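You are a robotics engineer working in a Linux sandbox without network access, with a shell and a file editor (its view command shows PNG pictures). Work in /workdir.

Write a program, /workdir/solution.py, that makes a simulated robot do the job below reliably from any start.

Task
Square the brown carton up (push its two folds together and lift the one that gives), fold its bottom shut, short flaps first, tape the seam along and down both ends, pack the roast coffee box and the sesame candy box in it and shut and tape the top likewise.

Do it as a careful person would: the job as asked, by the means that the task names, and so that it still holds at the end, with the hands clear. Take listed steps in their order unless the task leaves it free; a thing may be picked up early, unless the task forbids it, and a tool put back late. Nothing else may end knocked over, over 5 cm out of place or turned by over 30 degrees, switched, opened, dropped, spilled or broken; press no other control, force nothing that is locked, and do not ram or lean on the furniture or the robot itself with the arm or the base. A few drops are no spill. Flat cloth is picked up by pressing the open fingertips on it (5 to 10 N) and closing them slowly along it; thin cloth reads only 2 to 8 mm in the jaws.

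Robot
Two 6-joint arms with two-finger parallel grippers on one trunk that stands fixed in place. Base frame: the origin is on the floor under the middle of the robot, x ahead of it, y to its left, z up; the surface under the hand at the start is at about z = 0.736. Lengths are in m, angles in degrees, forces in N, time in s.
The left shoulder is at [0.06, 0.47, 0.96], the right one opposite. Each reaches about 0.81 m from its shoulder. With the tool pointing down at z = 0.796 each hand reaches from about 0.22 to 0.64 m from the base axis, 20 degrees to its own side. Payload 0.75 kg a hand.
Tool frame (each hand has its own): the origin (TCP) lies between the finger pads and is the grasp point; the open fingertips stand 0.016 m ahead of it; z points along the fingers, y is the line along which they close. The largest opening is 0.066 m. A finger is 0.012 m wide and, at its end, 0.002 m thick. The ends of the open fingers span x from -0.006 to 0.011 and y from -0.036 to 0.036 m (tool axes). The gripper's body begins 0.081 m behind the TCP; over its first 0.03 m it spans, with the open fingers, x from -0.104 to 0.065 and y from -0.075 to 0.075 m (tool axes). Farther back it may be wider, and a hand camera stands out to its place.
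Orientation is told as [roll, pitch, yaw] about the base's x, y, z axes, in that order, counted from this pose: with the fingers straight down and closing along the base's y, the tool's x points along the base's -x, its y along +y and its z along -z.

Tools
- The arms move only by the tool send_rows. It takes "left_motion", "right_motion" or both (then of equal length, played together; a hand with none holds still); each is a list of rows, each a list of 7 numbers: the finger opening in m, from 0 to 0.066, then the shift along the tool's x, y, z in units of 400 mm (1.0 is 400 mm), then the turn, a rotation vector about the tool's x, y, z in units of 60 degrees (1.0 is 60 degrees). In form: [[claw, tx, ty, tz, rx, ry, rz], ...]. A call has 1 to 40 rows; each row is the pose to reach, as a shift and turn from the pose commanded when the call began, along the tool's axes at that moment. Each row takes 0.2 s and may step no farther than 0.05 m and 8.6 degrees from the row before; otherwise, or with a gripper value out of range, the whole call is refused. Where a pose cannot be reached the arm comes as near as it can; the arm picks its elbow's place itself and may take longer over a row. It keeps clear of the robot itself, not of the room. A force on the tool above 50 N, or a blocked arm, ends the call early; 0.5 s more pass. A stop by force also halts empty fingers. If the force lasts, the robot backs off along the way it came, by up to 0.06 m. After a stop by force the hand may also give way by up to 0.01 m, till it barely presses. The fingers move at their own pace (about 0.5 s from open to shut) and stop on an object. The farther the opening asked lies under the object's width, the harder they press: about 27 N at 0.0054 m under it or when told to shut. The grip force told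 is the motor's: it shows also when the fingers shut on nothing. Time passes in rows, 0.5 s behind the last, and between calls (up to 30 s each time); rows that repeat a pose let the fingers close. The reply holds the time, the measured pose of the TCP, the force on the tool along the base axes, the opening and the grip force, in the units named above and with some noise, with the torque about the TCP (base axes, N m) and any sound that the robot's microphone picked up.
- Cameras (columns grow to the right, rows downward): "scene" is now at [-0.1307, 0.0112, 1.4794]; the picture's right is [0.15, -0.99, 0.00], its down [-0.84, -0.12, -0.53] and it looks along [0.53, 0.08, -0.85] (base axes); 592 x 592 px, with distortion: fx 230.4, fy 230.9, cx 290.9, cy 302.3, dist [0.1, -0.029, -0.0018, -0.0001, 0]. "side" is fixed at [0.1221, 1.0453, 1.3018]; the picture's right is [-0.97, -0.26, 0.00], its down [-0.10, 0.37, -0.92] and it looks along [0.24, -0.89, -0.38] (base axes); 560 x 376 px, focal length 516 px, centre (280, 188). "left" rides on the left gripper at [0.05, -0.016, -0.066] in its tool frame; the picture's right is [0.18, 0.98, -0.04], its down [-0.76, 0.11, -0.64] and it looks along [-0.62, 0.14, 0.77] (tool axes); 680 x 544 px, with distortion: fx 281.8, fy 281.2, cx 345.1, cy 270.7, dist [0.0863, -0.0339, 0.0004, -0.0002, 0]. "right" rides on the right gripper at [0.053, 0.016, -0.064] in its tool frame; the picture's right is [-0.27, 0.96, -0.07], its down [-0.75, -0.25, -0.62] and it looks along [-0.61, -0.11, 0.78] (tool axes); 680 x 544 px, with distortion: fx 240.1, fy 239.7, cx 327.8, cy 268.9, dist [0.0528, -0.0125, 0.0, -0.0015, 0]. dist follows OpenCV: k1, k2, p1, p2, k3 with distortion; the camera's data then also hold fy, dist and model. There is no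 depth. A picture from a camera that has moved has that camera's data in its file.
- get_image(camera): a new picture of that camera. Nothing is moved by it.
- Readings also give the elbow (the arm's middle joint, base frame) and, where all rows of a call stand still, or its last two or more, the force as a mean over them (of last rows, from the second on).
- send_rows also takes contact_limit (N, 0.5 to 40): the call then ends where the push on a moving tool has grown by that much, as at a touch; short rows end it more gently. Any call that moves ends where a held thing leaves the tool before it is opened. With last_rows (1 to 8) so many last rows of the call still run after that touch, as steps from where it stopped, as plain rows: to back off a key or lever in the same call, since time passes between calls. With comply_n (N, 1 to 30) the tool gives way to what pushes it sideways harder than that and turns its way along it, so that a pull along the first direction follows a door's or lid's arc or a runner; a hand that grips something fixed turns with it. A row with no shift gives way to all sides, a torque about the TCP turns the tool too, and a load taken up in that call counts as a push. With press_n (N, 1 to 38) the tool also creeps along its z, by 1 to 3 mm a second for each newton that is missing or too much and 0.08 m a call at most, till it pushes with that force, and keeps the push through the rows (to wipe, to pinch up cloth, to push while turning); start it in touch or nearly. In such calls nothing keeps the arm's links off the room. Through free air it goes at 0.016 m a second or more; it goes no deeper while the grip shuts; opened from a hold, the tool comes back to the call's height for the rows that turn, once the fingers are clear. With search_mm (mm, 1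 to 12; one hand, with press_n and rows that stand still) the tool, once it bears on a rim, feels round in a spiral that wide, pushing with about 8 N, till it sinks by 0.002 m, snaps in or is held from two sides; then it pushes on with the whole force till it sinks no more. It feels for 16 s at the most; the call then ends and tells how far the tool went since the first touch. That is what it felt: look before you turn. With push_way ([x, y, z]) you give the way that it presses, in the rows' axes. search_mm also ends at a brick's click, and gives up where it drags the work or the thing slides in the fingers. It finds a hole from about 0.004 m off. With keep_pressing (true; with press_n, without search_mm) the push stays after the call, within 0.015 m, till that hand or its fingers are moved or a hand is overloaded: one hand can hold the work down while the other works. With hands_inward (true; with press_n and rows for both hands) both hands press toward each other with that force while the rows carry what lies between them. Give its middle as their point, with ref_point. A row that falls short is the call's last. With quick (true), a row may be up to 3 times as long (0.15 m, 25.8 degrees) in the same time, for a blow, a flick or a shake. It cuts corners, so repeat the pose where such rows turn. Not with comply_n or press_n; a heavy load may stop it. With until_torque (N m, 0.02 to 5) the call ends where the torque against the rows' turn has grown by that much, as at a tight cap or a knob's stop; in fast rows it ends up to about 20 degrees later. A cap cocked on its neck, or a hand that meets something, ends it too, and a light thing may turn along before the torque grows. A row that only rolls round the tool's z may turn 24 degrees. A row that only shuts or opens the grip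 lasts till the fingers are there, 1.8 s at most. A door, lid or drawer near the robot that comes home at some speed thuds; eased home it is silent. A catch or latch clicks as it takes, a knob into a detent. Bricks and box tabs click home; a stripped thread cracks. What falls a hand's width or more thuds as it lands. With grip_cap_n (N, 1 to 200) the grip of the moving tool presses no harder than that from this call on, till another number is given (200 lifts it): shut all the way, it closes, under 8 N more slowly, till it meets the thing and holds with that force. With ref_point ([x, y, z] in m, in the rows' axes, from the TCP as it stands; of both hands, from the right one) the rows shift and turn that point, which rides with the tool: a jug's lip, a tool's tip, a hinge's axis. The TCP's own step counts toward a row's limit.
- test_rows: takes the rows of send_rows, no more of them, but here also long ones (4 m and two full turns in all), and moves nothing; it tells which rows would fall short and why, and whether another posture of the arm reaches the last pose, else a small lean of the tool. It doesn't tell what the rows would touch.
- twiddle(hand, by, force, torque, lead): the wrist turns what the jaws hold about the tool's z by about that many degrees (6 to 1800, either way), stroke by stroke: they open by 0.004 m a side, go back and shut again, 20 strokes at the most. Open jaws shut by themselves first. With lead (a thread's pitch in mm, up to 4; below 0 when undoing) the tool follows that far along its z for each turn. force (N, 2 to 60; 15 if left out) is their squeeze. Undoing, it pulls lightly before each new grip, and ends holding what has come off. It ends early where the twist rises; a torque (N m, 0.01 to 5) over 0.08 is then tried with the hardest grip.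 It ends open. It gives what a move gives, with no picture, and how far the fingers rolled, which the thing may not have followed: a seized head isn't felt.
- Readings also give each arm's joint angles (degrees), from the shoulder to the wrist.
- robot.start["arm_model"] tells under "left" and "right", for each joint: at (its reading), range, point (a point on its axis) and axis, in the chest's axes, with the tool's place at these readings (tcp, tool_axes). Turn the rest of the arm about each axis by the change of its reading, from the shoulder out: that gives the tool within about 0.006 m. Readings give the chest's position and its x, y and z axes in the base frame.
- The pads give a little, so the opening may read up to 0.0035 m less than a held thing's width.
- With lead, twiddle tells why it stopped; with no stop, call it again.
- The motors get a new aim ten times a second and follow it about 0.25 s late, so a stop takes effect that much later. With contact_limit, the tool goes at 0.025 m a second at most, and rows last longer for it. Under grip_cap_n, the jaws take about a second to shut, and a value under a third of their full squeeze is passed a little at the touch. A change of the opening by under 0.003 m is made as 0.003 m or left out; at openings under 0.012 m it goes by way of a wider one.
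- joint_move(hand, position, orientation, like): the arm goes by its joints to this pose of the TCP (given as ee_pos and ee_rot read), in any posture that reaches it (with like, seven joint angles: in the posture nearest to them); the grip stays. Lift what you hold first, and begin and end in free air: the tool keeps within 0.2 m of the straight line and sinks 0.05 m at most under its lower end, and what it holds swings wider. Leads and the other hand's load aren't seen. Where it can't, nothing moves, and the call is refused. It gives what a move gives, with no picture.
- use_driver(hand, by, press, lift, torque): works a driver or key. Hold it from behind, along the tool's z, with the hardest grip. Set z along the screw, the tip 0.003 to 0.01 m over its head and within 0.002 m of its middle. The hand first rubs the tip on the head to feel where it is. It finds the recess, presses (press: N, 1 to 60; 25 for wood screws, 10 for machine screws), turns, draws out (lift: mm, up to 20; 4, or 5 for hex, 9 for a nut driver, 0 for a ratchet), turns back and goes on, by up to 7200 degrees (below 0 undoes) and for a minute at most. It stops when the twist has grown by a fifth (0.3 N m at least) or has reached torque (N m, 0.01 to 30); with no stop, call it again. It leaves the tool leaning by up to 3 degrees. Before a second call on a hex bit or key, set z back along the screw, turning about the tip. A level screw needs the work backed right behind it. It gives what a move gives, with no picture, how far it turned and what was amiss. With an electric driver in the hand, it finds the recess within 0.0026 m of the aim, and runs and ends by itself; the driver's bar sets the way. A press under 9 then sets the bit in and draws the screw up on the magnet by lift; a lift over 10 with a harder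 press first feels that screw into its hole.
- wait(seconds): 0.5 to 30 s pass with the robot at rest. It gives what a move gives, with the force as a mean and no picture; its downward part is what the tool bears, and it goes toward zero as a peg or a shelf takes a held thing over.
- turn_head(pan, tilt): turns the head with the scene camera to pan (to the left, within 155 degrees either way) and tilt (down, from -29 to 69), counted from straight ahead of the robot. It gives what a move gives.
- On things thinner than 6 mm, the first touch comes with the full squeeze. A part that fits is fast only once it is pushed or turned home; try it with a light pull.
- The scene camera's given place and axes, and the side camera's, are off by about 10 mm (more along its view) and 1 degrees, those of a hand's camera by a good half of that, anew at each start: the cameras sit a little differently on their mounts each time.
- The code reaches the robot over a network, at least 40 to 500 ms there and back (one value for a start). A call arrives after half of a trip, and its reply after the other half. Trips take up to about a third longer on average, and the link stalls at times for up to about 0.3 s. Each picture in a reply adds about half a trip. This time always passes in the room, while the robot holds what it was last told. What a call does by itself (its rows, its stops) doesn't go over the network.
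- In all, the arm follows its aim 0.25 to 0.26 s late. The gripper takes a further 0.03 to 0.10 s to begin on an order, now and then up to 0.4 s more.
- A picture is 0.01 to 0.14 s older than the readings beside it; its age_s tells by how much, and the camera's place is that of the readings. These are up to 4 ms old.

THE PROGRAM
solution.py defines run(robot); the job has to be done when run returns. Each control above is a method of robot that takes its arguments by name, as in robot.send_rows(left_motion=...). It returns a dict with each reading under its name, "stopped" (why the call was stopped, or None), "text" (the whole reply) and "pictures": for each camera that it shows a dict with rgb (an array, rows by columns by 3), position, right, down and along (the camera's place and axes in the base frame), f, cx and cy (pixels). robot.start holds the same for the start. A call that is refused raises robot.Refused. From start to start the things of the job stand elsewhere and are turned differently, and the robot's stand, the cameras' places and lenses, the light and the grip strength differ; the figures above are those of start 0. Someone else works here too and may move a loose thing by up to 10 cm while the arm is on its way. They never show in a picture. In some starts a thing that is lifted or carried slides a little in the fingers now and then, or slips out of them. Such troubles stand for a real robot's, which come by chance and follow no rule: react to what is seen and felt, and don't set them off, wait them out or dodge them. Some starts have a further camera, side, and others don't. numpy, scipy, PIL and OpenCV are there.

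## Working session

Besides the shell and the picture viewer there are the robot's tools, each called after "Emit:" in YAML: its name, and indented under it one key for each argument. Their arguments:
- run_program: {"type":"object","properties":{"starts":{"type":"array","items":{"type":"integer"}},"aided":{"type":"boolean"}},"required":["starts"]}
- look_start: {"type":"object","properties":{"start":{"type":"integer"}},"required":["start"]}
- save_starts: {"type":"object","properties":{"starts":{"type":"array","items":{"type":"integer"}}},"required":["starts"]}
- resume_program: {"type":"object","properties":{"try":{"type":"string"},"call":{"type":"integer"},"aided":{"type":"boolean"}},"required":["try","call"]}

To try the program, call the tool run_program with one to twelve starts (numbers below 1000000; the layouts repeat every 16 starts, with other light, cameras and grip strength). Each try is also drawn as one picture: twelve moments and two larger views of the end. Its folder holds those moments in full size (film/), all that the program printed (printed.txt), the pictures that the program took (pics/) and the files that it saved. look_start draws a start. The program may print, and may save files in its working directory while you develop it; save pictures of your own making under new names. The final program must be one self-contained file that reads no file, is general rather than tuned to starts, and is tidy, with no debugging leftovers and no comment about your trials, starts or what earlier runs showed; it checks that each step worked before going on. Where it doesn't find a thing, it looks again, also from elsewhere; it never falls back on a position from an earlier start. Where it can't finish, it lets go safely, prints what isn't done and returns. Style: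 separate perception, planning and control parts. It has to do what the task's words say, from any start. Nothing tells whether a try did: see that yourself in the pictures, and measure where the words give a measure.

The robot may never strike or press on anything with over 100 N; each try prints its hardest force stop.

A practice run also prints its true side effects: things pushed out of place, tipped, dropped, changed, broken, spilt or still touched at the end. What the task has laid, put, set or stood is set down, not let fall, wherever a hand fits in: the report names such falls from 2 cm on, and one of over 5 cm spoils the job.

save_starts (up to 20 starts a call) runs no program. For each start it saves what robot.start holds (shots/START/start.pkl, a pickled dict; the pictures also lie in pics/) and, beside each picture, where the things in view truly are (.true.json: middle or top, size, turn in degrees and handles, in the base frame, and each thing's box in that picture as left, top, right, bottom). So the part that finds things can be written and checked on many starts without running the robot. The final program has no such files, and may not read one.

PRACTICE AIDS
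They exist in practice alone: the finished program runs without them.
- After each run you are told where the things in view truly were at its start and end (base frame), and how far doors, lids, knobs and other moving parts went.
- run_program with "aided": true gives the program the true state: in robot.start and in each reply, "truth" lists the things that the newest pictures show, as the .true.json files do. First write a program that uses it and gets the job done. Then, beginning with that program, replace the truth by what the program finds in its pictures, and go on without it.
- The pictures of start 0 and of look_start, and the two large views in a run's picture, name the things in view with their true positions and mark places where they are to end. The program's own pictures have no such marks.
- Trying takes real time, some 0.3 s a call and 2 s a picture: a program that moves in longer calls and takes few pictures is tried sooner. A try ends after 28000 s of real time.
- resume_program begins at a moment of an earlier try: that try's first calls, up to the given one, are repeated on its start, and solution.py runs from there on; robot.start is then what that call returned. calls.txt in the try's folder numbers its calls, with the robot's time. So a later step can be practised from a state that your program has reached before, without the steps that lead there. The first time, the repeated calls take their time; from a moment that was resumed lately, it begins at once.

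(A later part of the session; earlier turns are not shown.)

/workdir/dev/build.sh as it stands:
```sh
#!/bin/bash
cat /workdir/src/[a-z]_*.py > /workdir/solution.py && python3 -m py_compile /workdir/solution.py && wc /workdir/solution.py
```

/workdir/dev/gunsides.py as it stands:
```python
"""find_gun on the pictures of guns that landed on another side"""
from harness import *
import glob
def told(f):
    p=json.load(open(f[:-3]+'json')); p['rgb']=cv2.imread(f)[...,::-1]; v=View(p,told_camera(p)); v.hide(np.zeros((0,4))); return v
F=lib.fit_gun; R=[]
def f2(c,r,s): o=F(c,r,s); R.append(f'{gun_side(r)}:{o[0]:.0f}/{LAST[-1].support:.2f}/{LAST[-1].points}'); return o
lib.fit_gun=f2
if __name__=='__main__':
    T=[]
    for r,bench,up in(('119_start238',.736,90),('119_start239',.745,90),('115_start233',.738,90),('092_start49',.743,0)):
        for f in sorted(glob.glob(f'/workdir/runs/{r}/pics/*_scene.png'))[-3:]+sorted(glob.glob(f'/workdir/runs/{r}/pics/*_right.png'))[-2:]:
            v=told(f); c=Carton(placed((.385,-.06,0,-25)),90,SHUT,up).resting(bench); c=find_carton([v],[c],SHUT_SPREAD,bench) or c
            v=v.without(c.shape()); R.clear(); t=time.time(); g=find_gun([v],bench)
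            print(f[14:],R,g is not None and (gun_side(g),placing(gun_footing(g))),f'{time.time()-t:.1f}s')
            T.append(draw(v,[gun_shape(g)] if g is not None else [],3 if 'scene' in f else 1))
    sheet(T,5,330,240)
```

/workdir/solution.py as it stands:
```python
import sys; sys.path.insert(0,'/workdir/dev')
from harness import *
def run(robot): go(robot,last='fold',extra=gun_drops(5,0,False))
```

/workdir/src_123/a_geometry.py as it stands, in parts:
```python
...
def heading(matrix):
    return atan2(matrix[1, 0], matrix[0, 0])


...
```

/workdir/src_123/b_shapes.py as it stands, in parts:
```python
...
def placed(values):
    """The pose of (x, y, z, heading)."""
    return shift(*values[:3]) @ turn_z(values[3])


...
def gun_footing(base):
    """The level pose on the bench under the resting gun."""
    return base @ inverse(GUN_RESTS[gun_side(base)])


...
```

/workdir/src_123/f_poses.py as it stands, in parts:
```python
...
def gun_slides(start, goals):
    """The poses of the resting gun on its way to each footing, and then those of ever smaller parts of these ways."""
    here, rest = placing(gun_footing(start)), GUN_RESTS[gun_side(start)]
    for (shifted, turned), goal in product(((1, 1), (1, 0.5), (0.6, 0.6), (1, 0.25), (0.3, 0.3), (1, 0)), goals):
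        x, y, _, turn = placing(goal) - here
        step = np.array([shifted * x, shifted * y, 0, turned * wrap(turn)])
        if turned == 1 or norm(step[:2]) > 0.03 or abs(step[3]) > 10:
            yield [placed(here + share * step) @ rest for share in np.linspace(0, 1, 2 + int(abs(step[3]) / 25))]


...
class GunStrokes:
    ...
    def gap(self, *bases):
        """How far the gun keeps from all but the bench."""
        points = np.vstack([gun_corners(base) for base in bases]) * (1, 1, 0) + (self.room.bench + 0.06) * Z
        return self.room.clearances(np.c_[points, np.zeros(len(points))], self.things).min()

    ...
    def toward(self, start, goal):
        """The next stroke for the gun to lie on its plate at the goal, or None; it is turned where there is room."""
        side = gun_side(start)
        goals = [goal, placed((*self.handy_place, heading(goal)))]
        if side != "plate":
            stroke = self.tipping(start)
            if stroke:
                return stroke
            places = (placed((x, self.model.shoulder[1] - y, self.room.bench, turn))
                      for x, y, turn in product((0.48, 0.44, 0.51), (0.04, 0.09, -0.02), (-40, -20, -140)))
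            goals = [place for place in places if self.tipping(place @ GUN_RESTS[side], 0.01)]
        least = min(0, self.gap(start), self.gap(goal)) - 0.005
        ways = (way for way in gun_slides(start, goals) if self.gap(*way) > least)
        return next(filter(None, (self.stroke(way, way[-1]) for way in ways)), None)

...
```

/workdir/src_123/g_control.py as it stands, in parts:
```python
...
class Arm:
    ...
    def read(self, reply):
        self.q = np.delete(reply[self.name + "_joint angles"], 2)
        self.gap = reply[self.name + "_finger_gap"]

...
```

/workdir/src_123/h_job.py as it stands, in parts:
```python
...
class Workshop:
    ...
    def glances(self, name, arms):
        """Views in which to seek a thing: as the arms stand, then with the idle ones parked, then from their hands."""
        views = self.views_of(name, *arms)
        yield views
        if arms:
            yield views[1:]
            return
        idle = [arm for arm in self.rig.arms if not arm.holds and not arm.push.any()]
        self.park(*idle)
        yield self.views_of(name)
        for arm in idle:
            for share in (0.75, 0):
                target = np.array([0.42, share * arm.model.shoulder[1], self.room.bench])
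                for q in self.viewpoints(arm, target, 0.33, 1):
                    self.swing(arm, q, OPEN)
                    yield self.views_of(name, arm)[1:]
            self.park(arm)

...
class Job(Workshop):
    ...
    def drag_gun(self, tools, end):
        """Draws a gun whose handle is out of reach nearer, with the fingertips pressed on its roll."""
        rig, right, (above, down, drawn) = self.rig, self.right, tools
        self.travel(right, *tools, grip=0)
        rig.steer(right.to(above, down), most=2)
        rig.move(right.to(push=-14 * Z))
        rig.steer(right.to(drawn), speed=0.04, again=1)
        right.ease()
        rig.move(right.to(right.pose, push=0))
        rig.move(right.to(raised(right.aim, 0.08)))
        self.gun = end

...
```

```bash
cd /workdir; for s in 94 86 80 88; do echo == $s; grep -v "^ *$" runs/123_start$s/log.txt | tail -22 | cut -c1-220; done
```

```text
== 94
725 see_gun [restore_gun:694] [ 0.511 -0.583  0.793] -123 err [-2 -1  2] handle [-5  2  5] sup [0.39, 0.3, 0.91, 0.3, 0.1] 1.8s
  726 1281s [swing:132<travel:139<grip_gun:599] r [ 562 -538  862] lag[-1  0  0] F[-8  2  0] g66.0/0N
729 see_gun [grip_gun:600<slide_gun:636<restore_gun:697] FAILED (the tape gun is not to be seen) guess  sup [0.26, 0.19, 0.62, 0.13, 0.15, 0.63, 0.29, 0.09, 0.71, 0.01, 0.0, 0.44] 3.9s
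  retry 729 the tape gun is not to be seen
  730 1288s [clear_hand:902<let_go:920] r [ 564 -538  863] lag[-2  0  0] F[-8  0  1] g66.0/0N
  731 1289s [clear_hand:914<let_go:920] r [ 565 -535  935] lag[-2 -1 -3] F[ 0 -1 -3] g66.0/0N
  732 1292s [swing:132<park:152<let_go:925] r [ 363 -552 1122] lag[2 1 0] F[5 0 3] g66.0/0N
734 see_gun [restore_gun:694] [ 0.511 -0.584  0.793] -123 err [-2 -1  2] handle [-5  2  5] sup [0.39, 0.3, 0.95, 0.27, 0.13, 0.95] 1.8s
  735 1298s [swing:132<travel:139<grip_gun:599] r [ 563 -536  862] lag[-1 -3  1] F[-7  1  0] g66.0/0N
738 see_gun [grip_gun:600<slide_gun:636<restore_gun:697] FAILED (the tape gun is not to be seen) guess  sup [0.25, 0.15, 0.63, 0.1, 0.17, 0.63, 0.3, 0.11, 0.72, 0.14, 0.0, 0.47] 3.9s
  retry 738 the tape gun is not to be seen
  739 1304s [clear_hand:902<let_go:920] r [ 564 -536  862] lag[-1  0  0] F[-8  0  0] g66.0/0N
  740 1306s [clear_hand:914<let_go:920] r [ 565 -533  935] lag[-1 -1 -3] F[ 0 -1 -3] g66.0/0N
  741 1309s [swing:132<park:152<let_go:925] r [ 365 -551 1121] lag[0 0 2] F[ 5 -1  3] g66.0/0N
743 see_gun [restore_gun:694] [ 0.511 -0.583  0.793] -123 err [-2 -1  2] handle [-5  2  5] sup [0.37, 0.32, 0.92, 0.29, 0.16, 0.95] 1.7s
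  744 1314s [swing:132<travel:139<grip_gun:599] r [ 563 -538  864] lag[-2  0 -1] F[-7  1  0] g66.0/0N
747 see_gun [grip_gun:600<slide_gun:636<restore_gun:697] FAILED (the tape gun is not to be seen) guess  sup [0.26, 0.19, 0.58, 0.12, 0.14, 0.58, 0.32, 0.1, 0.77, 0.01, 0.0, 0.45] 4.0s
  retry 747 the tape gun is not to be seen
  748 1321s [clear_hand:902<let_go:920] r [ 565 -538  865] lag[-2  0 -1] F[-8  0  0] g66.0/0N
  749 1322s [clear_hand:914<let_go:920] r [ 565 -535  937] lag[ 0 -1 -3] F[ 1 -1 -3] g66.0/0N
  750 1325s [swing:132<park:152<let_go:925] r [ 365 -549 1122] lag[ 0 -2  0] F[ 4 -2  3] g66.0/0N
drop 3 LOST 723 hub@[ 51 -59]h-123 hub@[ 51 -59]h-123 hub@[ 51 -59]h-123
== 86
629 see_gun [restore_gun:694] [ 0.587 -0.256  0.818] -142 err [-9  9 10] handle [-45  16  36] sup [0.37, 0.41, 0.2, 0.32, 0.62, 0.34] 1.9s
  630 1249s [swing:132<travel:139<grip_gun:599] r [ 623 -261  985] lag[ 0 -2 -1] F[-7 -4 -2] g66.0/0N
633 see_gun [grip_gun:600<slide_gun:636<restore_gun:697] FAILED (the tape gun is not to be seen) guess  sup [0.11, 0.21, 0.27, 0.16, 0.27, 0.28, 0.11, 0.45, 0.1, 0.41, 0.31, 0.05] 4.3s
  retry 633 the tape gun is not to be seen
  634 1257s [clear_hand:902<let_go:920] r [ 625 -260  986] lag[-2 -1 -1] F[-10  -4  -3] g66.0/0N
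  635 1259s [clear_hand:914<let_go:920] r [ 600 -278 1050] lag[ 0 -1 -1] F[ 0  0 -3] g66.0/0N
  636 1263s [swing:132<park:152<let_go:925] r [ 364 -541 1123] lag[ 1 -1  1] F[5 0 4] g66.0/0N
638 see_gun [restore_gun:694] [ 0.588 -0.256  0.818] -142 err [-8  9 10] handle [-43  17  36] sup [0.35, 0.42, 0.21, 0.33, 0.63, 0.64] 1.9s
  639 1272s [swing:132<travel:139<grip_gun:599] r [ 624 -262  983] lag[ 0 -1  1] F[-10  -3  -2] g66.0/0N
642 see_gun [grip_gun:600<slide_gun:636<restore_gun:697] FAILED (the tape gun is not to be seen) guess  sup [0.11, 0.21, 0.3, 0.14, 0.26, 0.27, 0.05, 0.42, 0.12, 0.39, 0.36, 0.07] 4.4s
  retry 642 the tape gun is not to be seen
  643 1279s [clear_hand:902<let_go:920] r [ 624 -262  975] lag[1 0 8] F[4 1 2] g66.0/0N
  644 1281s [clear_hand:914<let_go:920] r [ 602 -278 1048] lag[ 0 -1 -1] F[-1  0 -3] g66.0/0N
  645 1286s [swing:132<park:152<let_go:925] r [ 363 -542 1121] lag[2 0 3] F[ 4 -1  3] g66.0/0N
647 see_gun [restore_gun:694] [ 0.588 -0.255  0.818] -142 err [-8  9 10] handle [-43  17  36] sup [0.35, 0.38, 0.18, 0.36, 0.66, 0.63] 1.8s
  648 1294s [swing:132<travel:139<grip_gun:599] r [ 625 -261  983] lag[-1 -2  1] F[-9 -4 -2] g66.0/0N
651 see_gun [grip_gun:600<slide_gun:636<restore_gun:697] FAILED (the tape gun is not to be seen) guess  sup [0.15, 0.19, 0.27, 0.11, 0.27, 0.27, 0.06, 0.44, 0.35, 0.4, 0.28, 0.06] 4.2s
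  retry 651 the tape gun is not to be seen
  652 1302s [clear_hand:902<let_go:920] r [ 627 -260  984] lag[-2 -1 -1] F[-6 -2 -1] g66.0/0N
  653 1304s [clear_hand:914<let_go:920] r [ 603 -278 1049] lag[ 0  0 -2] F[-1  0 -4] g66.0/0N
  654 1308s [swing:132<park:152<let_go:925] r [ 365 -542 1120] lag[0 0 4] F[4 0 4] g66.0/0N
drop 3 LOST 616 back@[ 64 -23]h-176 nose@[ 58 -26]h-142 nose@[ 58 -26]h-142 nose@[ 58 -26]h-142
== 80
  908 1839s [clear_hand:902<let_go:920] r [ 356 -551 1124] lag[-1  0 -2] F[-1  1 -3] g66.1/0N
  909 1842s [clear_hand:914<let_go:920] r [ 344 -549 1192] lag[ 0  0 -1] F[-4  2 -5] g66.1/0N
  910 1843s [swing:132<park:152<let_go:925] r [ 354 -550 1119] lag[ 1 -1  1] F[ 5 -2  3] g66.1/0N
  913 1848s [swing:132<park:152<glances:59] r [ 354 -550 1119] lag[ 1 -1  1] F[ 4 -2  2] g66.1/0N
  916 1856s [swing:132<glances:65<seek:77] r [ 349 -446  972] lag[1 0 1] F[ 0 -1  2] g66.1/0N
  920 1866s [swing:132<glances:65<seek:77] r [ 253 -182  923] lag[1 0 0] F[3 3 1] g66.1/0N
  924 1874s [swing:132<park:152<glances:67] r [ 355 -550 1121] lag[ 0  0 -2] F[ 0  0 -2] g66.1/0N
924 see_gun [restore_gun:694] FAILED (the tape gun is not to be seen) guess  sup [0.54, 0.46, 0.5, 0.5, 0.33, 0.08, 0.53, 0.47, 0.51, 0.5, 0.32, 0.09, 0.39, 0.22, 0.17, 0.29, 0.24, 0.0, 0.3, 0.09, 0.15, 0.12, 0.1, 0.03] 
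  retry 924 the tape gun is not to be seen
  925 1876s [clear_hand:902<let_go:920] r [ 356 -550 1123] lag[ 0  0 -1] F[ 1  1 -3] g66.1/0N
  926 1878s [clear_hand:914<let_go:920] r [ 343 -548 1191] lag[ 0 -1 -1] F[-4  2 -4] g66.1/0N
  927 1879s [swing:132<park:152<let_go:925] r [ 354 -551 1118] lag[1 0 2] F[ 4 -2  3] g66.1/0N
  930 1884s [swing:132<park:152<glances:59] r [ 354 -551 1118] lag[1 0 2] F[ 4 -2  3] g66.1/0N
  933 1892s [swing:132<glances:65<seek:77] r [ 348 -446  973] lag[1 0 0] F[1 0 2] g66.1/0N
  937 1902s [swing:132<glances:65<seek:77] r [ 254 -182  923] lag[0 0 0] F[3 3 1] g66.1/0N
  941 1910s [swing:132<park:152<glances:67] r [ 355 -550 1121] lag[ 0 -1 -1] F[ 0  0 -3] g66.1/0N
941 see_gun [restore_gun:694] FAILED (the tape gun is not to be seen) guess  sup [0.51, 0.44, 0.49, 0.49, 0.32, 0.08, 0.55, 0.47, 0.54, 0.47, 0.34, 0.09, 0.4, 0.22, 0.18, 0.31, 0.21, 0.01, 0.33, 0.06, 0.18, 0.12, 0.08, 0
  retry 941 the tape gun is not to be seen
  942 1912s [clear_hand:902<let_go:920] r [ 356 -550 1123] lag[-1  0 -2] F[1 0 0] g66.1/0N
  943 1914s [clear_hand:914<let_go:920] r [ 343 -549 1191] lag[ 1  1 -1] F[-3  0 -5] g66.1/0N
  944 1915s [swing:132<park:152<let_go:925] r [ 354 -550 1120] lag[1 0 0] F[ 4 -2  3] g66.1/0N
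drop 2 LOST 882 back@[ 71 -40]h61
== 88
  395 710s [swing:132<travel:139<grip_gun:599] r [ 613 -417 1036] lag[ 0 -3 -1] F[-11  -1  -4] g65.9/0N
398 see_gun [grip_gun:600<slide_gun:636<restore_gun:697] FAILED (the tape gun is not to be seen) guess  sup [0.16, 0.07, 0.17, 0.11, 0.17, 0.13, 0.0, 0.03, 0.0, 0.03, 0.0, 0.1] 4.2s
  retry 398 the tape gun is not to be seen
  399 718s [clear_hand:902<let_go:920] r [ 613 -416 1042] lag[ 0 -1 -6] F[-7 -2 -3] g65.9/0N
  400 720s [swing:132<park:152<let_go:925] r [ 362 -553 1122] lag[ 1 -1  0] F[ 5 -1  3] g65.9/0N
  403 725s [swing:132<park:152<glances:59] r [ 362 -553 1122] lag[ 1 -1  0] F[ 4 -1  4] g65.9/0N
  406 731s [swing:132<glances:65<seek:77] r [ 351 -443  946] lag[0 0 0] F[1 0 2] g65.9/0N
  410 738s [swing:132<park:152<glances:67] r [ 363 -555 1123] lag[-1  1 -1] F[ 0  0 -3] g65.9/0N
410 see_gun [restore_gun:694] FAILED (the tape gun is not to be seen) guess  sup [0.38, 0.83, 0.0, 0.4, 0.38, 0.2, 0.38, 0.85, 0.0, 0.4, 0.4, 0.19, 0.11, 0.22, 0.0, 0.49, 0.63, 0.64] 5.1s
  retry 410 the tape gun is not to be seen
  411 739s [clear_hand:902<let_go:920] r [ 364 -555 1124] lag[ 0  0 -1] F[ 0  0 -2] g65.9/0N
  412 741s [clear_hand:914<let_go:920] r [ 351 -551 1192] lag[-1  1 -1] F[-4  1 -4] g65.9/0N
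  413 742s [swing:132<park:152<let_go:925] r [ 362 -554 1121] lag[1 0 1] F[ 4 -1  2] g65.9/0N
  416 747s [swing:132<park:152<glances:59] r [ 362 -554 1121] lag[1 0 1] F[4 0 4] g65.9/0N
  419 753s [swing:132<glances:65<seek:77] r [ 352 -443  947] lag[0 0 0] F[0 0 2] g65.9/0N
  423 760s [swing:132<park:152<glances:67] r [ 362 -553 1124] lag[ 0 -1 -2] F[ 0 -1 -2] g65.9/0N
423 see_gun [restore_gun:694] FAILED (the tape gun is not to be seen) guess  sup [0.43, 0.81, 0.0, 0.4, 0.45, 0.21, 0.48, 0.85, 0.0, 0.4, 0.46, 0.21, 0.13, 0.24, 0.0, 0.5, 0.63, 0.62] 5.1s
  retry 423 the tape gun is not to be seen
  424 761s [clear_hand:902<let_go:920] r [ 363 -552 1126] lag[ 0 -1 -2] F[ 0  0 -3] g65.9/0N
  425 763s [clear_hand:914<let_go:920] r [ 350 -548 1193] lag[ 0  0 -1] F[-4  2 -4] g65.9/0N
  426 764s [swing:132<park:152<let_go:925] r [ 363 -553 1122] lag[0 0 0] F[ 4 -1  3] g65.9/0N
drop 0 LOST 385 nose@[ 68 -45]h-1
```

```bash
cd /workdir; sed -n 198,348p src/h_job.py; grep -n "see_box(\|see_flat(\|see_gun(" src/h_job.py
```

```text
    def calibrate_again(self):
        """A calibration holds best where it was made, so it is made anew if the carton has come far since."""
        self.park(self.left, self.right)
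        if not close_to(flat_middle(self.places.opening), self.calibrated_at, 0.12, 45):
            self.calibrate()
        self.choose_places()

    def choose_places(self):
        view = self.sight.look()[0]
        self.survey(view, self.flat[2, 3])
        self.see_gun()
        for name in BOX_SIZES.keys() - self.boxes.keys():
            self.see_box(name)
        self.map_room(view, self.room.bench)
        self.park(self.left, self.right)
        self.places = Places(self.room, self.right.model, self.gun)

    def make_room(self):
        """Sets the next box down beside the work place, ready for packing; the handiest one comes first."""
        def handiness(name):
            return max((merit for merit, _, _ in self.grasps(self.left, name, SHIFTING_GRIPS)), default=-np.inf)

        for name in set(self.astray) - self.boxes.keys():
            self.see_box(name)
        name = max(self.astray, key=handiness)
        self.set_aside(name)
        self.astray.remove(name)

    # Boxes

    def grasps(self, arm, name, grips):
        cuboids = self.things(name)
        return box_grasps(arm.model, self.boxes[name], lambda spheres: self.room.clearances(spheres, cuboids), grips)

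    def squeeze_box(self, arm):
        """Shuts the fingers softly and firms the grip by steps; a squeeze under which a box gave is not used again."""
        self.rig.move(arm.to(grip=0), hold=10, grip_cap_n=self.squeezes[0])
        width = arm.gap
        for count, squeeze in enumerate(self.squeezes[1:], 1):
            self.rig.move(arm.to(), hold=4, grip_cap_n=squeeze)
            if arm.gap < width - 0.0007:
                self.squeezes = self.squeezes[:count]
                self.rig.move(arm.to(grip=min(OPEN, width + 0.008)), hold=2)
                return self.squeeze_box(arm)

    def take_box(self, arm, name, grips):
        for _ in range(3):
            grasps = self.grasps(arm, name, grips)
            require(grasps, f"the {arm.name} hand cannot take the {name}")
            _, expected, grip = grasps[0]
            self.travel(arm, backed(expected.base @ grip, 0.1), expected.base @ grip, grip=OPEN)
            box = self.see_box(name, arm)
            box = replace(box, base=box.base @ turn_z(180 * (box.base[:3, 0] @ expected.base[:3, 0] < 0)))
            if close_to(box.base, expected.base, 0.015, 12):
                break
        else:
            raise Failure(f"the {name} does not stay in its place")
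        grip = raised(grip, box.size[2] - expected.size[2])
        tool = box.base @ grip
        self.rig.steer(arm.to(backed(tool, 0.04)), most=2, speed=0.08)
        self.rig.reach_down(arm, tool)
        self.squeeze_box(arm)
        require(abs(arm.gap + 0.002 - box.size[1]) < 0.009, f"the fingers missed the {name}")
        self.held_box = self.boxes.pop(name), grip
        arm.cargo = Cargo(filling_spheres(box.shape(), tool), tool[2, :3], 5000 * box.size.prod())
        self.rig.hoist(arm, 0.04)

    def release_box(self, arm):
        self.held_box, arm.cargo = None, arm.NOTHING
        self.rig.move(arm.to())
        self.rig.move(arm.to(grip=min(OPEN, arm.gap + 0.014)), hold=2)
        self.rig.move(arm.to(), grip_cap_n=FULL_SQUEEZE)

    def put_box(self, arm, places):
        box, grip = self.held_box

        def clear(q):
            return min(elbow_room(arm.model, q), *self.room.clearances(arm_spheres(arm.model.links(q), OPEN))) > 0.005

        def reachable(base):
            path = best_path(arm.model, [raised(base @ grip, 0.06), base @ grip], PARKED)
            return path and all(map(clear, path))

        base = next(filter(reachable, places), None)
        require(base is not None, f"there is no room for the {box.name}")
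        self.travel(arm, raised(base @ grip, 0.04), base @ grip)
        require(arm.holds, f"the {box.name} has left the fingers")
        self.rig.steer(arm.to(raised(base @ grip, 0.012), raised(base @ grip, -0.001)), most=3)
        self.release_box(arm)
        self.boxes[box.name] = replace(box, base=base)
        self.rig.move(arm.to(raised(arm.aim, 0.06), grip=OPEN))

    def set_aside(self, name):
        box = self.see_box(name)
        if not self.grasps(self.left, name, SHIFTING_GRIPS):
            self.park(self.left)
            self.take_box(self.right, name, SHIFTING_GRIPS)
            self.put_box(self.right, relay_places(self.room, self.left.model, box, self.things()))
            self.park(self.right)
        self.take_box(self.left, name, SHIFTING_GRIPS)
        one_more = any(other != name for other in self.astray)
        self.put_box(self.left, parking_places(self.room, self.left.model, self.places, box, self.things(), one_more))

    # Squaring the carton up

    def span(self):
        return norm(apply(self.left.pose, TIP * Z) - apply(self.right.pose, TIP * Z))

    def slide_flat(self, goal, offset):
        """Takes the flat carton between the fingertips and brings it toward a goal, close over the bench."""
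        rig, start = self.rig, self.flat
        problem = {arm: arm.model for arm in rig.arms}, self.room, self.things("carton"), start, goal
        plan = sliding_plan(*problem) or pushing_plan(*problem)
        require(plan, "the hands do not get at the flat carton's edges")

        def at(stage, out, height, force=0):
            return [arm.to(raised(at_edge(edges[stage], *stance, out), height + offset),
                           push=-force * edges[stage][:3, 1]) for arm, (edges, stance) in plan.items()]

        def clamped():
            return self.span() > norm(apply(self.left.aim - self.right.aim, TIP * Z)) - 0.016

        for arm, (edges, stance) in plan.items():
            tools = [at_edge(edge, *stance, 0.008) for edge in edges]
            self.travel(arm, raised(tools[0], 0.07), *tools, grip=0)
        if not close_to(self.see_flat(), start, 0.005, 2):
            return
        for out, height in ((0.015, 0.025), (0.015, 0.01), (0.014, 0.003), (0.01, 0.002), (0.006, 0.001), (0.002, 0)):
            rig.steer(*at(0, out, height), most=3)
        rig.move(*at(0, -0.002, 0), speed=0.02)
        if len(plan) == 1:
            rig.move(*at(-1, 0, 0.001), speed=0.02, contact_limit=30)
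            return rig.move(*at(-1, 0.012, 0.05))
        rig.move(*at(0, 0, 0, 7))
        for stage in range(4):
            rig.move(*at(stage, 0, 0.011, 7), speed=0.05)
            if not clamped():
                break
        rig.move(*at(stage, 0, 0.005, 7))
        rig.move(*at(stage, 0.015, 0.005), speed=0.04)
        rig.move(*at(stage, 0.015, 0.055))

    def lay_out(self):
        """Brings the flat carton to where both hands reach its folds."""
        goal = self.places.opening
        for offset in (0, 0, -0.001, 0, 0.001, -0.002, 0):
            if close_to(flat_middle(self.see_flat()), flat_middle(goal), 0.016, 5):
                return
            self.slide_flat(goal, offset)
        raise Failure("the flat carton does not follow the fingers")

82:    def see_flat(self, *arms):
94:    def see_box(self, name, *arms):
98:    def see_gun(self, *arms):
190:        require(close_to(before, self.see_flat(), 0.003, 1), "the carton was moved while it was measured")
208:        self.see_gun()
210:            self.see_box(name)
221:            self.see_box(name)
249:            box = self.see_box(name, arm)
291:        box = self.see_box(name)
323:        if not close_to(self.see_flat(), start, 0.005, 2):
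344:            if close_to(flat_middle(self.see_flat()), flat_middle(goal), 0.016, 5):
352:            return self.see_flat(*arms), 2
600:        if not close_to(self.see_gun(right), expected, 0.015, 8):
645:        self.see_gun()
694:            if close_to(self.see_gun(), self.gun_home, 0.02, 13):
867:        self.see_box(name)
```

```bash
cd /workdir; grep -h "^drop" runs/123_start*/log.txt | cut -c1-420; cat dev/gunmap.py; grep -n "def gun_drops" -A45 dev/harness.py
```

```text
drop 0 373 hub@[ 51 -55]h137 hub@[ 47 -51]h46 hub@[ 47 -56]h44 hub@[ 47 -51]h42 hub@[ 47 -56]h40 hub@[ 47 -51]h38 hub@[ 47 -56]h37 hub@[ 47 -51]h34 hub@[ 47 -56]h33 hub@[ 47 -51]h31 hub@[ 39 -47]h35 hub@[ 48 -56]h-39 back@[ 38 -63]h-34 back@[ 46 -54]h-40 plate@[ 46 -53]h-45 plate@[ 41 -54]h-29
drop 1 641 hub@[ 66 -52]h138 hub@[ 57 -51]h146 hub@[ 47 -49]h148 hub@[ 47 -56]h-166 hub@[ 51 -56]h-163 hub@[ 47 -56]h-160 hub@[ 51 -56]h-157 hub@[ 48 -56]h-154 hub@[ 51 -56]h-152 hub@[ 43 -50]h-146 hub@[ 48 -51]h-39 back@[ 36 -57]h-33 back@[ 46 -54]h-40 plate@[ 45 -53]h-47 plate@[ 40 -54]h-28
drop 2 LOST 882 back@[ 71 -40]h61
drop 0 373 hub@[ 44 -40]h134 hub@[ 49 -52]h-137 back@[ 43 -41]h-131 plate@[ 42 -41]h-130 plate@[ 53 -53]h0
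drop 1 469 plate@[ 59 -29]h118 plate@[ 52 -37]h112 plate@[ 53 -53]h1
drop 2 518 back@[ 69 -32]h159 back@[ 60 -37]h157 back@[ 51 -42]h154 back@[ 46 -54]h-39 plate@[ 48 -54]h-47 plate@[ 53 -53]h2
drop 3 LOST 616 back@[ 64 -23]h-176 nose@[ 58 -26]h-142 nose@[ 58 -26]h-142 nose@[ 58 -26]h-142
drop 0 LOST 385 nose@[ 68 -45]h-1
drop 0 377 plate@[ 70 -29]h112 plate@[ 62 -34]h108 plate@[ 53 -39]h106 plate@[ 43 -59]h-3
drop 1 437 hub@[ 57 -45]h143 hub@[ 47 -52]h-40 back@[ 36 -58]h-37 back@[ 45 -54]h-40 plate@[ 46 -53]h-44 plate@[ 43 -59]h-1
drop 2 549 hub@[ 58 -46]h147 hub@[ 47 -52]h-22 back@[ 37 -60]h-18 back@[ 37 -60]h-18 back@[ 37 -60]h-18 back@[ 36 -61]h-20 back@[ 36 -61]h-20 back@[ 37 -61]h-19 back@[ 38 -57]h-11 back@[ 41 -49]h3 plate@[ 41 -48]h-1 plate@[ 43 -59]h-1
drop 3 LOST 723 hub@[ 51 -59]h-123 hub@[ 51 -59]h-123 hub@[ 51 -59]h-123
"""kinematic dry run of the gun's recovery from random landings"""
from harness import *
import glob,collections
rng=np.random.default_rng(1); S={}
for f in sorted(glob.glob('/workdir/runs/*/fold.pkl')+glob.glob('/workdir/runs/*/fold2.pkl')):
    if int(f[14:17])>=88: S[int(re.search(r'start(\d+)',f)[1])%16,f.endswith('2.pkl')]=f[14:-4]
N=int(sys.argv[1]); part=int(sys.argv[2]); C=collections.Counter()
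for (k,top),r in sorted(S.items()):
    if top!=part: continue
    J=state(r); home=J.gun; b=J.room.bench; m=J.right.model; P=GunStrokes(m,J.room,J.things('tape gun'))
    place=next(gun_places(m,home,GUN_GRIP,7))
    if not close_to(place,home,.001,1):
        place=next(gun_places(m,home,GUN_GRIP,15),place); print(k,'first slide',[s is not None and close_to(s.end,g,.001,.5) for s,g in((P.toward(home,place),place),(P.toward(place,home),home))]); home=place
    for side in GUN_RESTS:
        for i in range(N):
            while True:
                v=(rng.uniform(.36,.68),rng.uniform(-.68,-.2),b,rng.uniform(-180,180)); g=placed(v)@GUN_RESTS[side]
                if P.gap(g)>-.005 and Plan.at(J.room.inside,g[:3,3])[0]>.04: break
            s=''; t=time.time()
            for n in range(10):
                if close_to(g,home,.02,13): break
                st=P.toward(g,home); sd=gun_side(g)
                if st is None:
                    tools,e=P.drag(g)
                    if not best_path(m,tools,PARKED): s+='X'; break
                    g=e; s+='d'
                elif gun_side(st.end)!=sd:
                    g=gun_footing(st.end)@shift(y=dict(belly=.025,back=-.02).get(sd,0))@GUN_RESTS[gun_side(st.end)]; s+='T'
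                else: g=st.end; s+='s'
            ok=close_to(g,home,.02,13); C[side,ok]+=1; C['n',side]+=len(s)
            if not ok or len(s)>6: print(k,side,np.round(v,2),s,ok,placing(gun_footing(g)).round(2),'home',placing(home).round(2),f'{time.time()-t:.0f}s',flush=True)
print(sorted(C.items(),key=str))
125:def gun_drops(count,seed=0,then_tape=True):
126-    """test of the gun's recovery: lets it fall at places along its way to the carton"""
127-    def f(J):
128-        rng=np.random.default_rng(seed+K); r=J.right
129-        for i in range(count):
130-            try:
131-                J.attempt_=J.lift_gun(); rim=J.carton.rim; home=J.gun_home
132-                goal=best_path(r.model,[rolling(rim@shift(y=-.13),.14,rng.uniform(-.02,.04),0)@J.gun_grip],r.aim_q)[0]
133-                q=r.aim_q+rng.uniform(.7,1)*(goal-r.aim_q)+rng.normal(size=6)*(0,0,0,0,6,22)-(0,2,4,0,0,8)
134-                J.swing(r,q); J.rig.move(r.to(grip=OPEN),hold=8); J.gun_grip,r.cargo=None,r.NOTHING
135-            except Failure as e: log('test: ',e,show=True)
136-            J.let_go(r); n=G['n']; S=[]; see=J.see_gun
137-            def see2(*a):
138-                g=see(*a)
139-                if not a: S.append(f'{gun_side(g)}@{mm(g[:2,3])//10}h{heading(g):.0f}')
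140-                return g
141-            J.see_gun=see2
142-            try:
143-                for left in(2,1,0):
144-                    try: J.restore_gun(); break
145-                    except Failure as e:
146-                        log('  retry',G['n'],e,show=True); J.let_go(r)
147-                        if not left: log('drop',i,'LOST',n,*S[:9],show=True); return
148-            finally: del J.see_gun
149-            log('drop',i,n,*S,show=True)
150-        if then_tape: J.attempt(J.tape); J.attempt(J.tidy_up); print('taped')
151-    return f
```

```bash
cd /workdir; awk '$1>=575 && $1<=680' runs/123_start94/log.txt | cut -c1-170 | head -60; tail -5 runs/123_start94/printed.txt | cut -c1-200
```

```text
577 see_gun [grip_gun:600<slide_gun:636<restore_gun:697] [ 0.475 -0.512  0.793] -22 err [ 4 -1  2] handle [3 0 5] sup [0.3, 0.29, 0.87, 0.21, 0.31, 0.87] 2.5s
  578 994s [grip_gun:603<slide_gun:636<restore_gun:697] r [ 357 -446  815] lag[ 1 -1  0] F[0 0 2] g49.0/0N
  579 997s [grip_gun:604<slide_gun:636<restore_gun:697] r [ 362 -447  772] lag[ 0 -1  0] F[-4  0  2] g49.0/0N
  580 998s [grip_gun:604<slide_gun:636<restore_gun:697] r [ 360 -447  761] lag[-2  1 -1] F[1 0 2] g49.0/0N
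  581 1000s [grip_gun:605<slide_gun:636<restore_gun:697] r [ 359 -447  760] lag[-1  0  0] F[-2  0  2] g21.7/33N
  582 1002s [slide_gun:637<restore_gun:697] r [ 349 -464  791] lag[2 1 1] F[ 4 -2 -6] g21.7/33N
  583 1003s [slide_gun:637<restore_gun:697] r [ 342 -484  816] lag[0 0 1] F[-4  2 -1] g21.7/33N
  584 1005s [slide_gun:637<restore_gun:697] r [ 333 -512  828] lag[-1  1  1] F[-2  3 -1] g21.7/33N
  585 1007s [slide_gun:637<restore_gun:697] r [ 320 -544  828] lag[0 0 0] F[-2  3  0] g21.7/33N
  586 1007s [slide_gun:637<restore_gun:697] r [ 320 -545  827] lag[-1  2  1] F[-2  3 -1] g21.7/33N
  587 1008s [release_gun:613<slide_gun:638<restore_gun:697] r [ 320 -545  826] lag[0 1 2] F[-2  1 -1] g21.7/33N
  588 1010s [release_gun:614<slide_gun:638<restore_gun:697] r [ 320 -545  826] lag[0 1 2] F[-1  2  0] g66.0/0N
  589 1015s [release_gun:615<slide_gun:638<restore_gun:697] r [ 297 -534  843] lag[-2  0  0] F[-1  0 -4] g66.0/0N
  590 1017s [swing:132<park:152<restore_gun:698] r [ 366 -552 1126] lag[-1  0 -4] F[-1  0 -3] g66.0/0N
592 see_gun [restore_gun:694] [ 0.37  -0.6    0.785] -18 err [ 0 -1  1] handle [-1  0  1] sup [0.3, 0.38, 0.25, 0.83, 0.31, 0.68] 2.1s
  593 1028s [swing:132<travel:139<drag_gun:620] r [ 416 -577  906] lag[-2 -5 -2] F[0 0 2] g0.0/26N
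  594 1029s [drag_gun:621<slide_gun:635<restore_gun:697] r [ 416 -577  906] lag[-2 -5 -2] F[0 0 2] g0.0/26N
  595 1030s [drag_gun:621<slide_gun:635<restore_gun:697] r [ 412 -582  864] lag[2 0 0] F[1 1 2] g0.0/26N
  596 1032s [drag_gun:622<slide_gun:635<restore_gun:697] r [ 409 -581  858] lag[ 5 -1  6] F[0 2 3] g0.0/26N
  597 1035s [drag_gun:623<slide_gun:635<restore_gun:697] r [ 434 -487  859] lag[6 2 6] F[-2  0  0] g0.0/26N
  598 1036s [drag_gun:623<slide_gun:635<restore_gun:697] r [ 437 -485  860] lag[3 0 4] F[-3  0 -1] g0.0/26N
  599 1037s [drag_gun:625<slide_gun:635<restore_gun:697] r [ 439 -485  862] lag[-2  0 -2] F[ 1 -1 -3] g0.0/26N
  600 1038s [drag_gun:626<slide_gun:635<restore_gun:697] r [ 439 -485  943] lag[-2  0 -3] F[ 0  0 -3] g0.0/26N
  601 1040s [swing:132<park:152<restore_gun:698] r [ 366 -553 1124] lag[-1  1 -2] F[ 0  0 -3] g0.0/26N
603 see_gun [restore_gun:694] [ 0.37  -0.6    0.785] -18 err [0 0 1] handle [ 0 -1  1] sup [0.27, 0.37, 0.26, 0.83, 0.28, 0.0] 1.9s
  604 1050s [swing:132<travel:139<drag_gun:620] r [ 416 -580  904] lag[-2 -1  1] F[1 0 2] g0.0/26N
  605 1051s [drag_gun:621<slide_gun:635<restore_gun:697] r [ 416 -580  904] lag[-2 -1  1] F[1 1 2] g0.0/26N
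  606 1053s [drag_gun:621<slide_gun:635<restore_gun:697] r [ 414 -580  865] lag[ 1 -1 -1] F[1 1 2] g0.0/25N
  607 1054s [drag_gun:622<slide_gun:635<restore_gun:697] r [ 410 -580  859] lag[ 5 -1  5] F[1 1 1] g0.0/25N
  608 1058s [drag_gun:623<slide_gun:635<restore_gun:697] r [ 435 -486  857] lag[5 2 7] F[-3  0  1] g0.0/26N
  609 1058s [drag_gun:623<slide_gun:635<restore_gun:697] r [ 437 -485  859] lag[3 1 5] F[-2 -1 -2] g0.0/26N
  610 1060s [drag_gun:625<slide_gun:635<restore_gun:697] r [ 439 -485  861] lag[-2  0 -2] F[-1  0 -3] g0.0/26N
  611 1061s [drag_gun:626<slide_gun:635<restore_gun:697] r [ 439 -485  940] lag[-2  0 -2] F[ 0 -1 -4] g0.0/26N
  612 1063s [swing:132<park:152<restore_gun:698] r [ 366 -552 1125] lag[-1  1 -3] F[ 1  1 -3] g0.0/25N
614 see_gun [restore_gun:694] [ 0.37  -0.6    0.785] -18 err [0 0 1] handle [ 0 -1  1] sup [0.28, 0.37, 0.27, 0.83, 0.29, 0.0] 1.8s
  615 1073s [swing:132<travel:139<drag_gun:620] r [ 413 -578  905] lag[ 2 -3 -1] F[1 1 2] g0.0/25N
  616 1074s [drag_gun:621<slide_gun:635<restore_gun:697] r [ 413 -578  905] lag[ 2 -3 -1] F[1 1 2] g0.0/25N
  617 1075s [drag_gun:621<slide_gun:635<restore_gun:697] r [ 414 -581  864] lag[0 0 1] F[1 0 3] g0.0/26N
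  618 1077s [drag_gun:622<slide_gun:635<restore_gun:697] r [ 410 -580  859] lag[ 4 -2  5] F[1 0 2] g0.0/26N
  619 1080s [drag_gun:623<slide_gun:635<restore_gun:697] r [ 434 -485  858] lag[6 0 6] F[-4  0  2] g0.0/26N
  620 1081s [drag_gun:623<slide_gun:635<restore_gun:697] r [ 439 -485  861] lag[1 0 3] F[-4  2  0] g0.0/26N
  621 1082s [drag_gun:625<slide_gun:635<restore_gun:697] r [ 441 -485  863] lag[-2  0 -2] F[ 0  1 -3] g0.0/26N
  622 1084s [drag_gun:626<slide_gun:635<restore_gun:697] r [ 440 -485  942] lag[-1  0 -1] F[ 0  0 -3] g0.0/25N
  623 1085s [swing:132<park:152<restore_gun:698] r [ 366 -553 1124] lag[-1  2 -1] F[ 0  1 -2] g0.0/26N
625 see_gun [restore_gun:694] [ 0.369 -0.607  0.785] -20 err [0 0 1] handle [-1  0  1] sup [0.27, 0.35, 0.26, 0.81, 0.27, 0.0] 1.9s
  626 1095s [swing:132<travel:139<drag_gun:620] r [ 410 -590  905] lag[ 3  0 -1] F[0 1 2] g0.0/26N
  627 1096s [drag_gun:621<slide_gun:635<restore_gun:697] r [ 410 -590  905] lag[ 3  0 -1] F[0 1 2] g0.0/25N
  628 1098s [drag_gun:621<slide_gun:635<restore_gun:697] r [ 412 -591  863] lag[1 1 1] F[0 0 2] g0.0/26N
  629 1099s [drag_gun:622<slide_gun:635<restore_gun:697] r [ 409 -590  859] lag[ 4 -1  5] F[1 0 1] g0.0/25N
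  630 1102s [drag_gun:623<slide_gun:635<restore_gun:697] r [ 435 -492  859] lag[ 4 -2  5] F[-4 -1  0] g0.0/26N
  631 1103s [drag_gun:623<slide_gun:635<restore_gun:697] r [ 438 -492  859] lag[ 1 -1  5] F[ 0 -1 -2] g0.0/26N
  632 1104s [drag_gun:625<slide_gun:635<restore_gun:697] r [ 439 -491  860] lag[-2 -1 -1] F[ 0  0 -2] g0.0/26N
  633 1106s [drag_gun:626<slide_gun:635<restore_gun:697] r [ 440 -491  941] lag[-2 -1 -2] F[ 0  0 -2] g0.0/26N
  634 1108s [swing:132<park:152<restore_gun:698] r [ 368 -552 1122] lag[-2  1  0] F[ 0 -1 -4] g0.0/26N
636 see_gun [restore_gun:694] [ 0.369 -0.607  0.785] -20 err [0 0 1] handle [-1  0  1] sup [0.27, 0.35, 0.24, 0.82, 0.3, 0.0] 1.9s
  637 1118s [swing:132<travel:139<drag_gun:620] r [ 413 -589  904] lag[ 1 -1  0] F[1 1 3] g0.0/25N
  638 1119s [drag_gun:621<slide_gun:635<restore_gun:697] r [ 413 -589  904] lag[ 1 -1  0] F[1 0 3] g0.0/25N
  639 1120s [drag_gun:621<slide_gun:635<restore_gun:697] r [ 414 -590  865] lag[-1  0 -1] F[ 0 -1  2] g0.0/25N
  640 1122s [drag_gun:622<slide_gun:635<restore_gun:697] r [ 409 -589  859] lag[ 4 -2  5] F[1 0 2] g0.0/26N
  641 1125s [drag_gun:623<slide_gun:635<restore_gun:697] r [ 433 -494  857] lag[6 0 7] F[-4  0  1] g0.0/26N
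drop 2 549 hub@[ 58 -46]h147 hub@[ 47 -52]h-22 back@[ 37 -60]h-18 back@[ 37 -60]h-18 back@[ 37 -60]h-18 back@[ 36 -61]h-20 back@[ 36 -61]h-20 back@[ 37 -61]h-19 back@[ 38 -57]h-11 back@[ 41 -49]h3 pla
  retry 729 the tape gun is not to be seen
  retry 738 the tape gun is not to be seen
  retry 747 the tape gun is not to be seen
drop 3 LOST 723 hub@[ 51 -59]h-123 hub@[ 51 -59]h-123 hub@[ 51 -59]h-123
```

```bash
cd /workdir; python3 - <<'E'
import re
def sub(f,a,b):
    s=open(f).read(); assert s.count(a)==1,(f,a,s.count(a)); open(f,'w').write(s.replace(a,b))
sub('src/h_job.py','''            yield views[1:]
            return
''','''            yield from (views[1:], views[:1])
            return
''')
sub('src/h_job.py','''            for share in (0.75, 0):
                target = np.array([0.42, share * arm.model.shoulder[1], self.room.bench])
''','''            for ahead, share in ((0.42, 0.75), (0.42, 0), (0.58, 0.4), (0.64, 0.85)):
                target = np.array([ahead, share * arm.model.shoulder[1], self.room.bench])
''')
sub('src/h_job.py','right.to(push=-14 * Z)','right.to(push=-20 * Z)')
sub('src/f_poses.py','''(1, 0.25), (0.3, 0.3), (1, 0)), goals)''','''(1, 0.25), (0.3, 0.3)), goals)''')
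sub('src/f_poses.py','''        ways = (way for way in gun_slides(start, goals) if self.gap(*way) > least)
''','''        unturned = gun_slides(start, [placed((*self.handy_place, heading(gun_footing(start))))])
        ways = (way for way in chain(gun_slides(start, goals), unturned) if self.gap(*way) > least)
''')
E
grep -n "^from\|^import" src/a_geometry.py; sed -n '/^def viewpoints/,/^def /p' src/e_planning.py src/f_poses.py
```

```text
1:import re
2:from contextlib import suppress
3:from copy import copy
4:from dataclasses import dataclass, replace
5:from itertools import cycle, product, takewhile
7:import cv2
8:import numpy as np
9:from scipy.ndimage import gaussian_filter1d, map_coordinates
10:from scipy.optimize import least_squares
11:from scipy.spatial.transform import Rotation
def viewpoints(model, target, distances, is_free, count):
    """Joint angles, chosen at random, from which the hand's camera sees the target."""
    random, found = np.random.default_rng(0), []
    homeward = atan2(*(model.shoulder - target)[1::-1])
    for _ in range(60 * count):
        direction = turn_z(random.uniform(0, 360)) @ turn_y(random.uniform(5, 58))
        eye = target + direction[:3, 2] * random.uniform(*distances)
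        up = turn_z(homeward + random.uniform(-110, 110))[:3, 0] - 0.3 * Z
        found += [q for q in model.postures(facing(model, eye, target, up))
                  if model.margin(q) > 8 and q[2] > 25 and abs(q[3]) < 115 and abs(q[4]) > 8
                  and elbow_room(model, q) > 0.04 and is_free(q)]
        if len(found) >= count:
            break
    return found


def telling_views(model, candidates, target, count):
```

```bash
cd /workdir; sed -i 's/from itertools import cycle, product, takewhile/from itertools import chain, cycle, product, takewhile/' src/a_geometry.py; cat dev/lib.py | head -20; cd dev; (timeout 560 python3 gunmap.py 2 0 > /tmp/gm0.txt 2>&1 &) ; timeout 560 python3 gunmap.py 2 1 > /tmp/gm1.txt 2>&1; sleep 5; cut -c1-200 /tmp/gm0.txt; tail -1 /tmp/gm0.txt; echo; cut -c1-200 /tmp/gm1.txt;  tail -1 /tmp/gm1.txt
```

```text
"""loads src/* into one namespace, with true file names in tracebacks"""
import glob as _g,pickle,json,sys,time
for _f in sorted(_g.glob('/workdir/src/[a-z]_*.py')): exec(compile(open(_f).read(),_f,'exec'))
np.set_printoptions(precision=3,suppress=True,linewidth=200)
def truth(k):
    return {t['name']:t for j in(k%16,k%16+16) for f in sorted(_g.glob(f'/workdir/shots/{j}/pics/*.true.json')) for t in json.load(open(f))['things']}
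def start(k): return pickle.load(open(f'/workdir/shots/{k}/start.pkl','rb'))
def draw(view,shapes,zoom=3,pad=25,box=None):
    im=cv2.resize((view.rgb[...,::-1]*170).clip(0,255).astype(np.uint8),None,fx=zoom,fy=zoom,interpolation=cv2.INTER_CUBIC); A=[]
    for solids in shapes:
        m,n=view.outline(solids); P=view.project(marked_points(solids,m)); A.append(P); e=view.edges(solids,2.5)
        for p in P: cv2.circle(im,tuple(((p+.5)*zoom).astype(int).tolist()),1,(255,0,0),-1)
        for p in e.pixels: cv2.circle(im,tuple(((p+.5)*zoom).astype(int).tolist()),1,(0,255,0),-1)
    A=np.vstack(A+[np.zeros((0,2))])
    if box is None and not len(A): return im
    x0,y0,x1,y1=(np.array(box if box is not None else np.r_[A.min(0)-pad,A.max(0)+pad]).clip(0)*zoom).astype(int); return im[y0:y1,x0:x1]
def sheet(T,cols,w,h,out='/tmp/m.png',names=None):
    R=[]
    for i,t in enumerate(T):
        s=min(w/t.shape[1],h/t.shape[0]); t=cv2.resize(t,(max(1,int(t.shape[1]*s)),max(1,int(t.shape[0]*s))),interpolation=cv2.INTER_AREA); t=np.pad(t,((0,h-t.shape[0]),(0,w-t.shape[1]),(0,0)))
5 first slide [np.True_, np.True_]
8 first slide [np.True_, np.True_]
8 hub [  0.6   -0.62   0.73 110.29] dsssTTs True [ 0.43 -0.55  0.73  4.53] home [ 0.43 -0.55  0.73  4.53] 1s
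[(('back', np.True_), 32), (('belly', np.True_), 32), (('hub', np.True_), 32), (('n', 'back'), 95), (('n', 'belly'), 84), (('n', 'hub'), 137), (('n', 'nose'), 124), (('n', 'plate'), 37), (('nose', np.
[(('back', np.True_), 32), (('belly', np.True_), 32), (('hub', np.True_), 32), (('n', 'back'), 95), (('n', 'belly'), 84), (('n', 'hub'), 137), (('n', 'nose'), 124), (('n', 'plate'), 37), (('nose', np.True_), 32), (('plate', np.True_), 32)]

8 hub [  0.6   -0.62   0.73 110.29] dsssTTs True [ 0.43 -0.54  0.73  4.78] home [ 0.43 -0.54  0.73  4.78] 1s
[(('back', np.True_), 32), (('belly', np.True_), 32), (('hub', np.True_), 32), (('n', 'back'), 96), (('n', 'belly'), 84), (('n', 'hub'), 136), (('n', 'nose'), 123), (('n', 'plate'), 37), (('nose', np.
[(('back', np.True_), 32), (('belly', np.True_), 32), (('hub', np.True_), 32), (('n', 'back'), 96), (('n', 'belly'), 84), (('n', 'hub'), 136), (('n', 'nose'), 123), (('n', 'plate'), 37), (('nose', np.True_), 32), (('plate', np.True_), 32)]
```

```bash
cd /workdir; awk 'length>120{print FILENAME":"FNR": "length}' src/*.py; cd dev; (nohup python3 guntrue.py 88 115 > /tmp/gt1.txt 2>&1 &); (nohup sh -c 'python3 gunreg.py survey > /tmp/gr.txt 2>&1; python3 guntrue.py 116 121 > /tmp/gt2.txt 2>&1' >/dev/null 2>&1 &) ; sleep 560; cut -c1-250 /tmp/gr.txt | tail; cut -c1-250 /tmp/gt1.txt | tail -20
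```

```text
100 [0 0 0]
Counter({np.True_: 273})
(0.43, [0.43], 1.0, '094_start63/v297')
(0.48, [0.79, 0.46], 0.9, '110_start89/v425')
(0.53, [0.74, 0.52], 0.89, '094_start63/v323')
(0.53, [0.8, 0.51], 0.91, '110_start89/v356')
(0.57, [0.8, 0.56], 0.92, '110_start89/v649')
(0.58, [0.52, 0.59], 0.97, '115_start233/v675')
(0.58, [0.79, 0.57], 0.83, '094_start73/v298')
(0.58, [0.79, 0.57], 0.88, '088_start57/v281')
(0.63, [0.78, 0.62], 0.87, '088_start57/v538')
(0.64, [0.77, 0.64], 0.86, '094_start73/v560')
(0.66, [0.76, 0.66], 0.91, '102_start79/v285')
(0.66, [0.78, 0.66], 0.89, '115_start233/v356')
```

```bash
cd /workdir; sleep 120; cut -c1-250 /tmp/gt2.txt | head -8; dev/build.sh; rm -rf src_124; cp -r src src_124; python3 -m pyflakes solution.py 2>&1 | head
```

```text
120_start233/v633_gun.pkl [ 439 -219  784] 90 back 16 ([0.44, 0.81], 0.8, 0.81) ['plate:-0/0.22/32', 'belly:0/0.44/79', 'hub:0/0.25/37', 'back:14941/0.81/128', 'nose:-0/0.24/40', 'back:14942/0.81/128']
Counter({np.True_: 162, np.False_: 1})
(0.37, [0.37], 0.95, '121_start88/v798')
(0.39, [0.39], 1.0, '121_start83/v318')
(0.45, [0.81, 0.43], 0.94, '121_start88/v748')
(0.52, [0.52], 0.97, '120_start233/v629')
(0.53, [0.53], 0.99, '120_start233/v708')
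(0.54, [0.54], 0.97, '120_start233/v980')
  2824  15543 134899 /workdir/solution.py
python3.13: No module named pyflakes
```

```bash
cd /workdir; ls runs | grep -o "start2[0-9][0-9]$" | sort -u | tail -4; ls shots | sort -n | tail -2
```

```text
start242
start243
start244
start245
138
139
```

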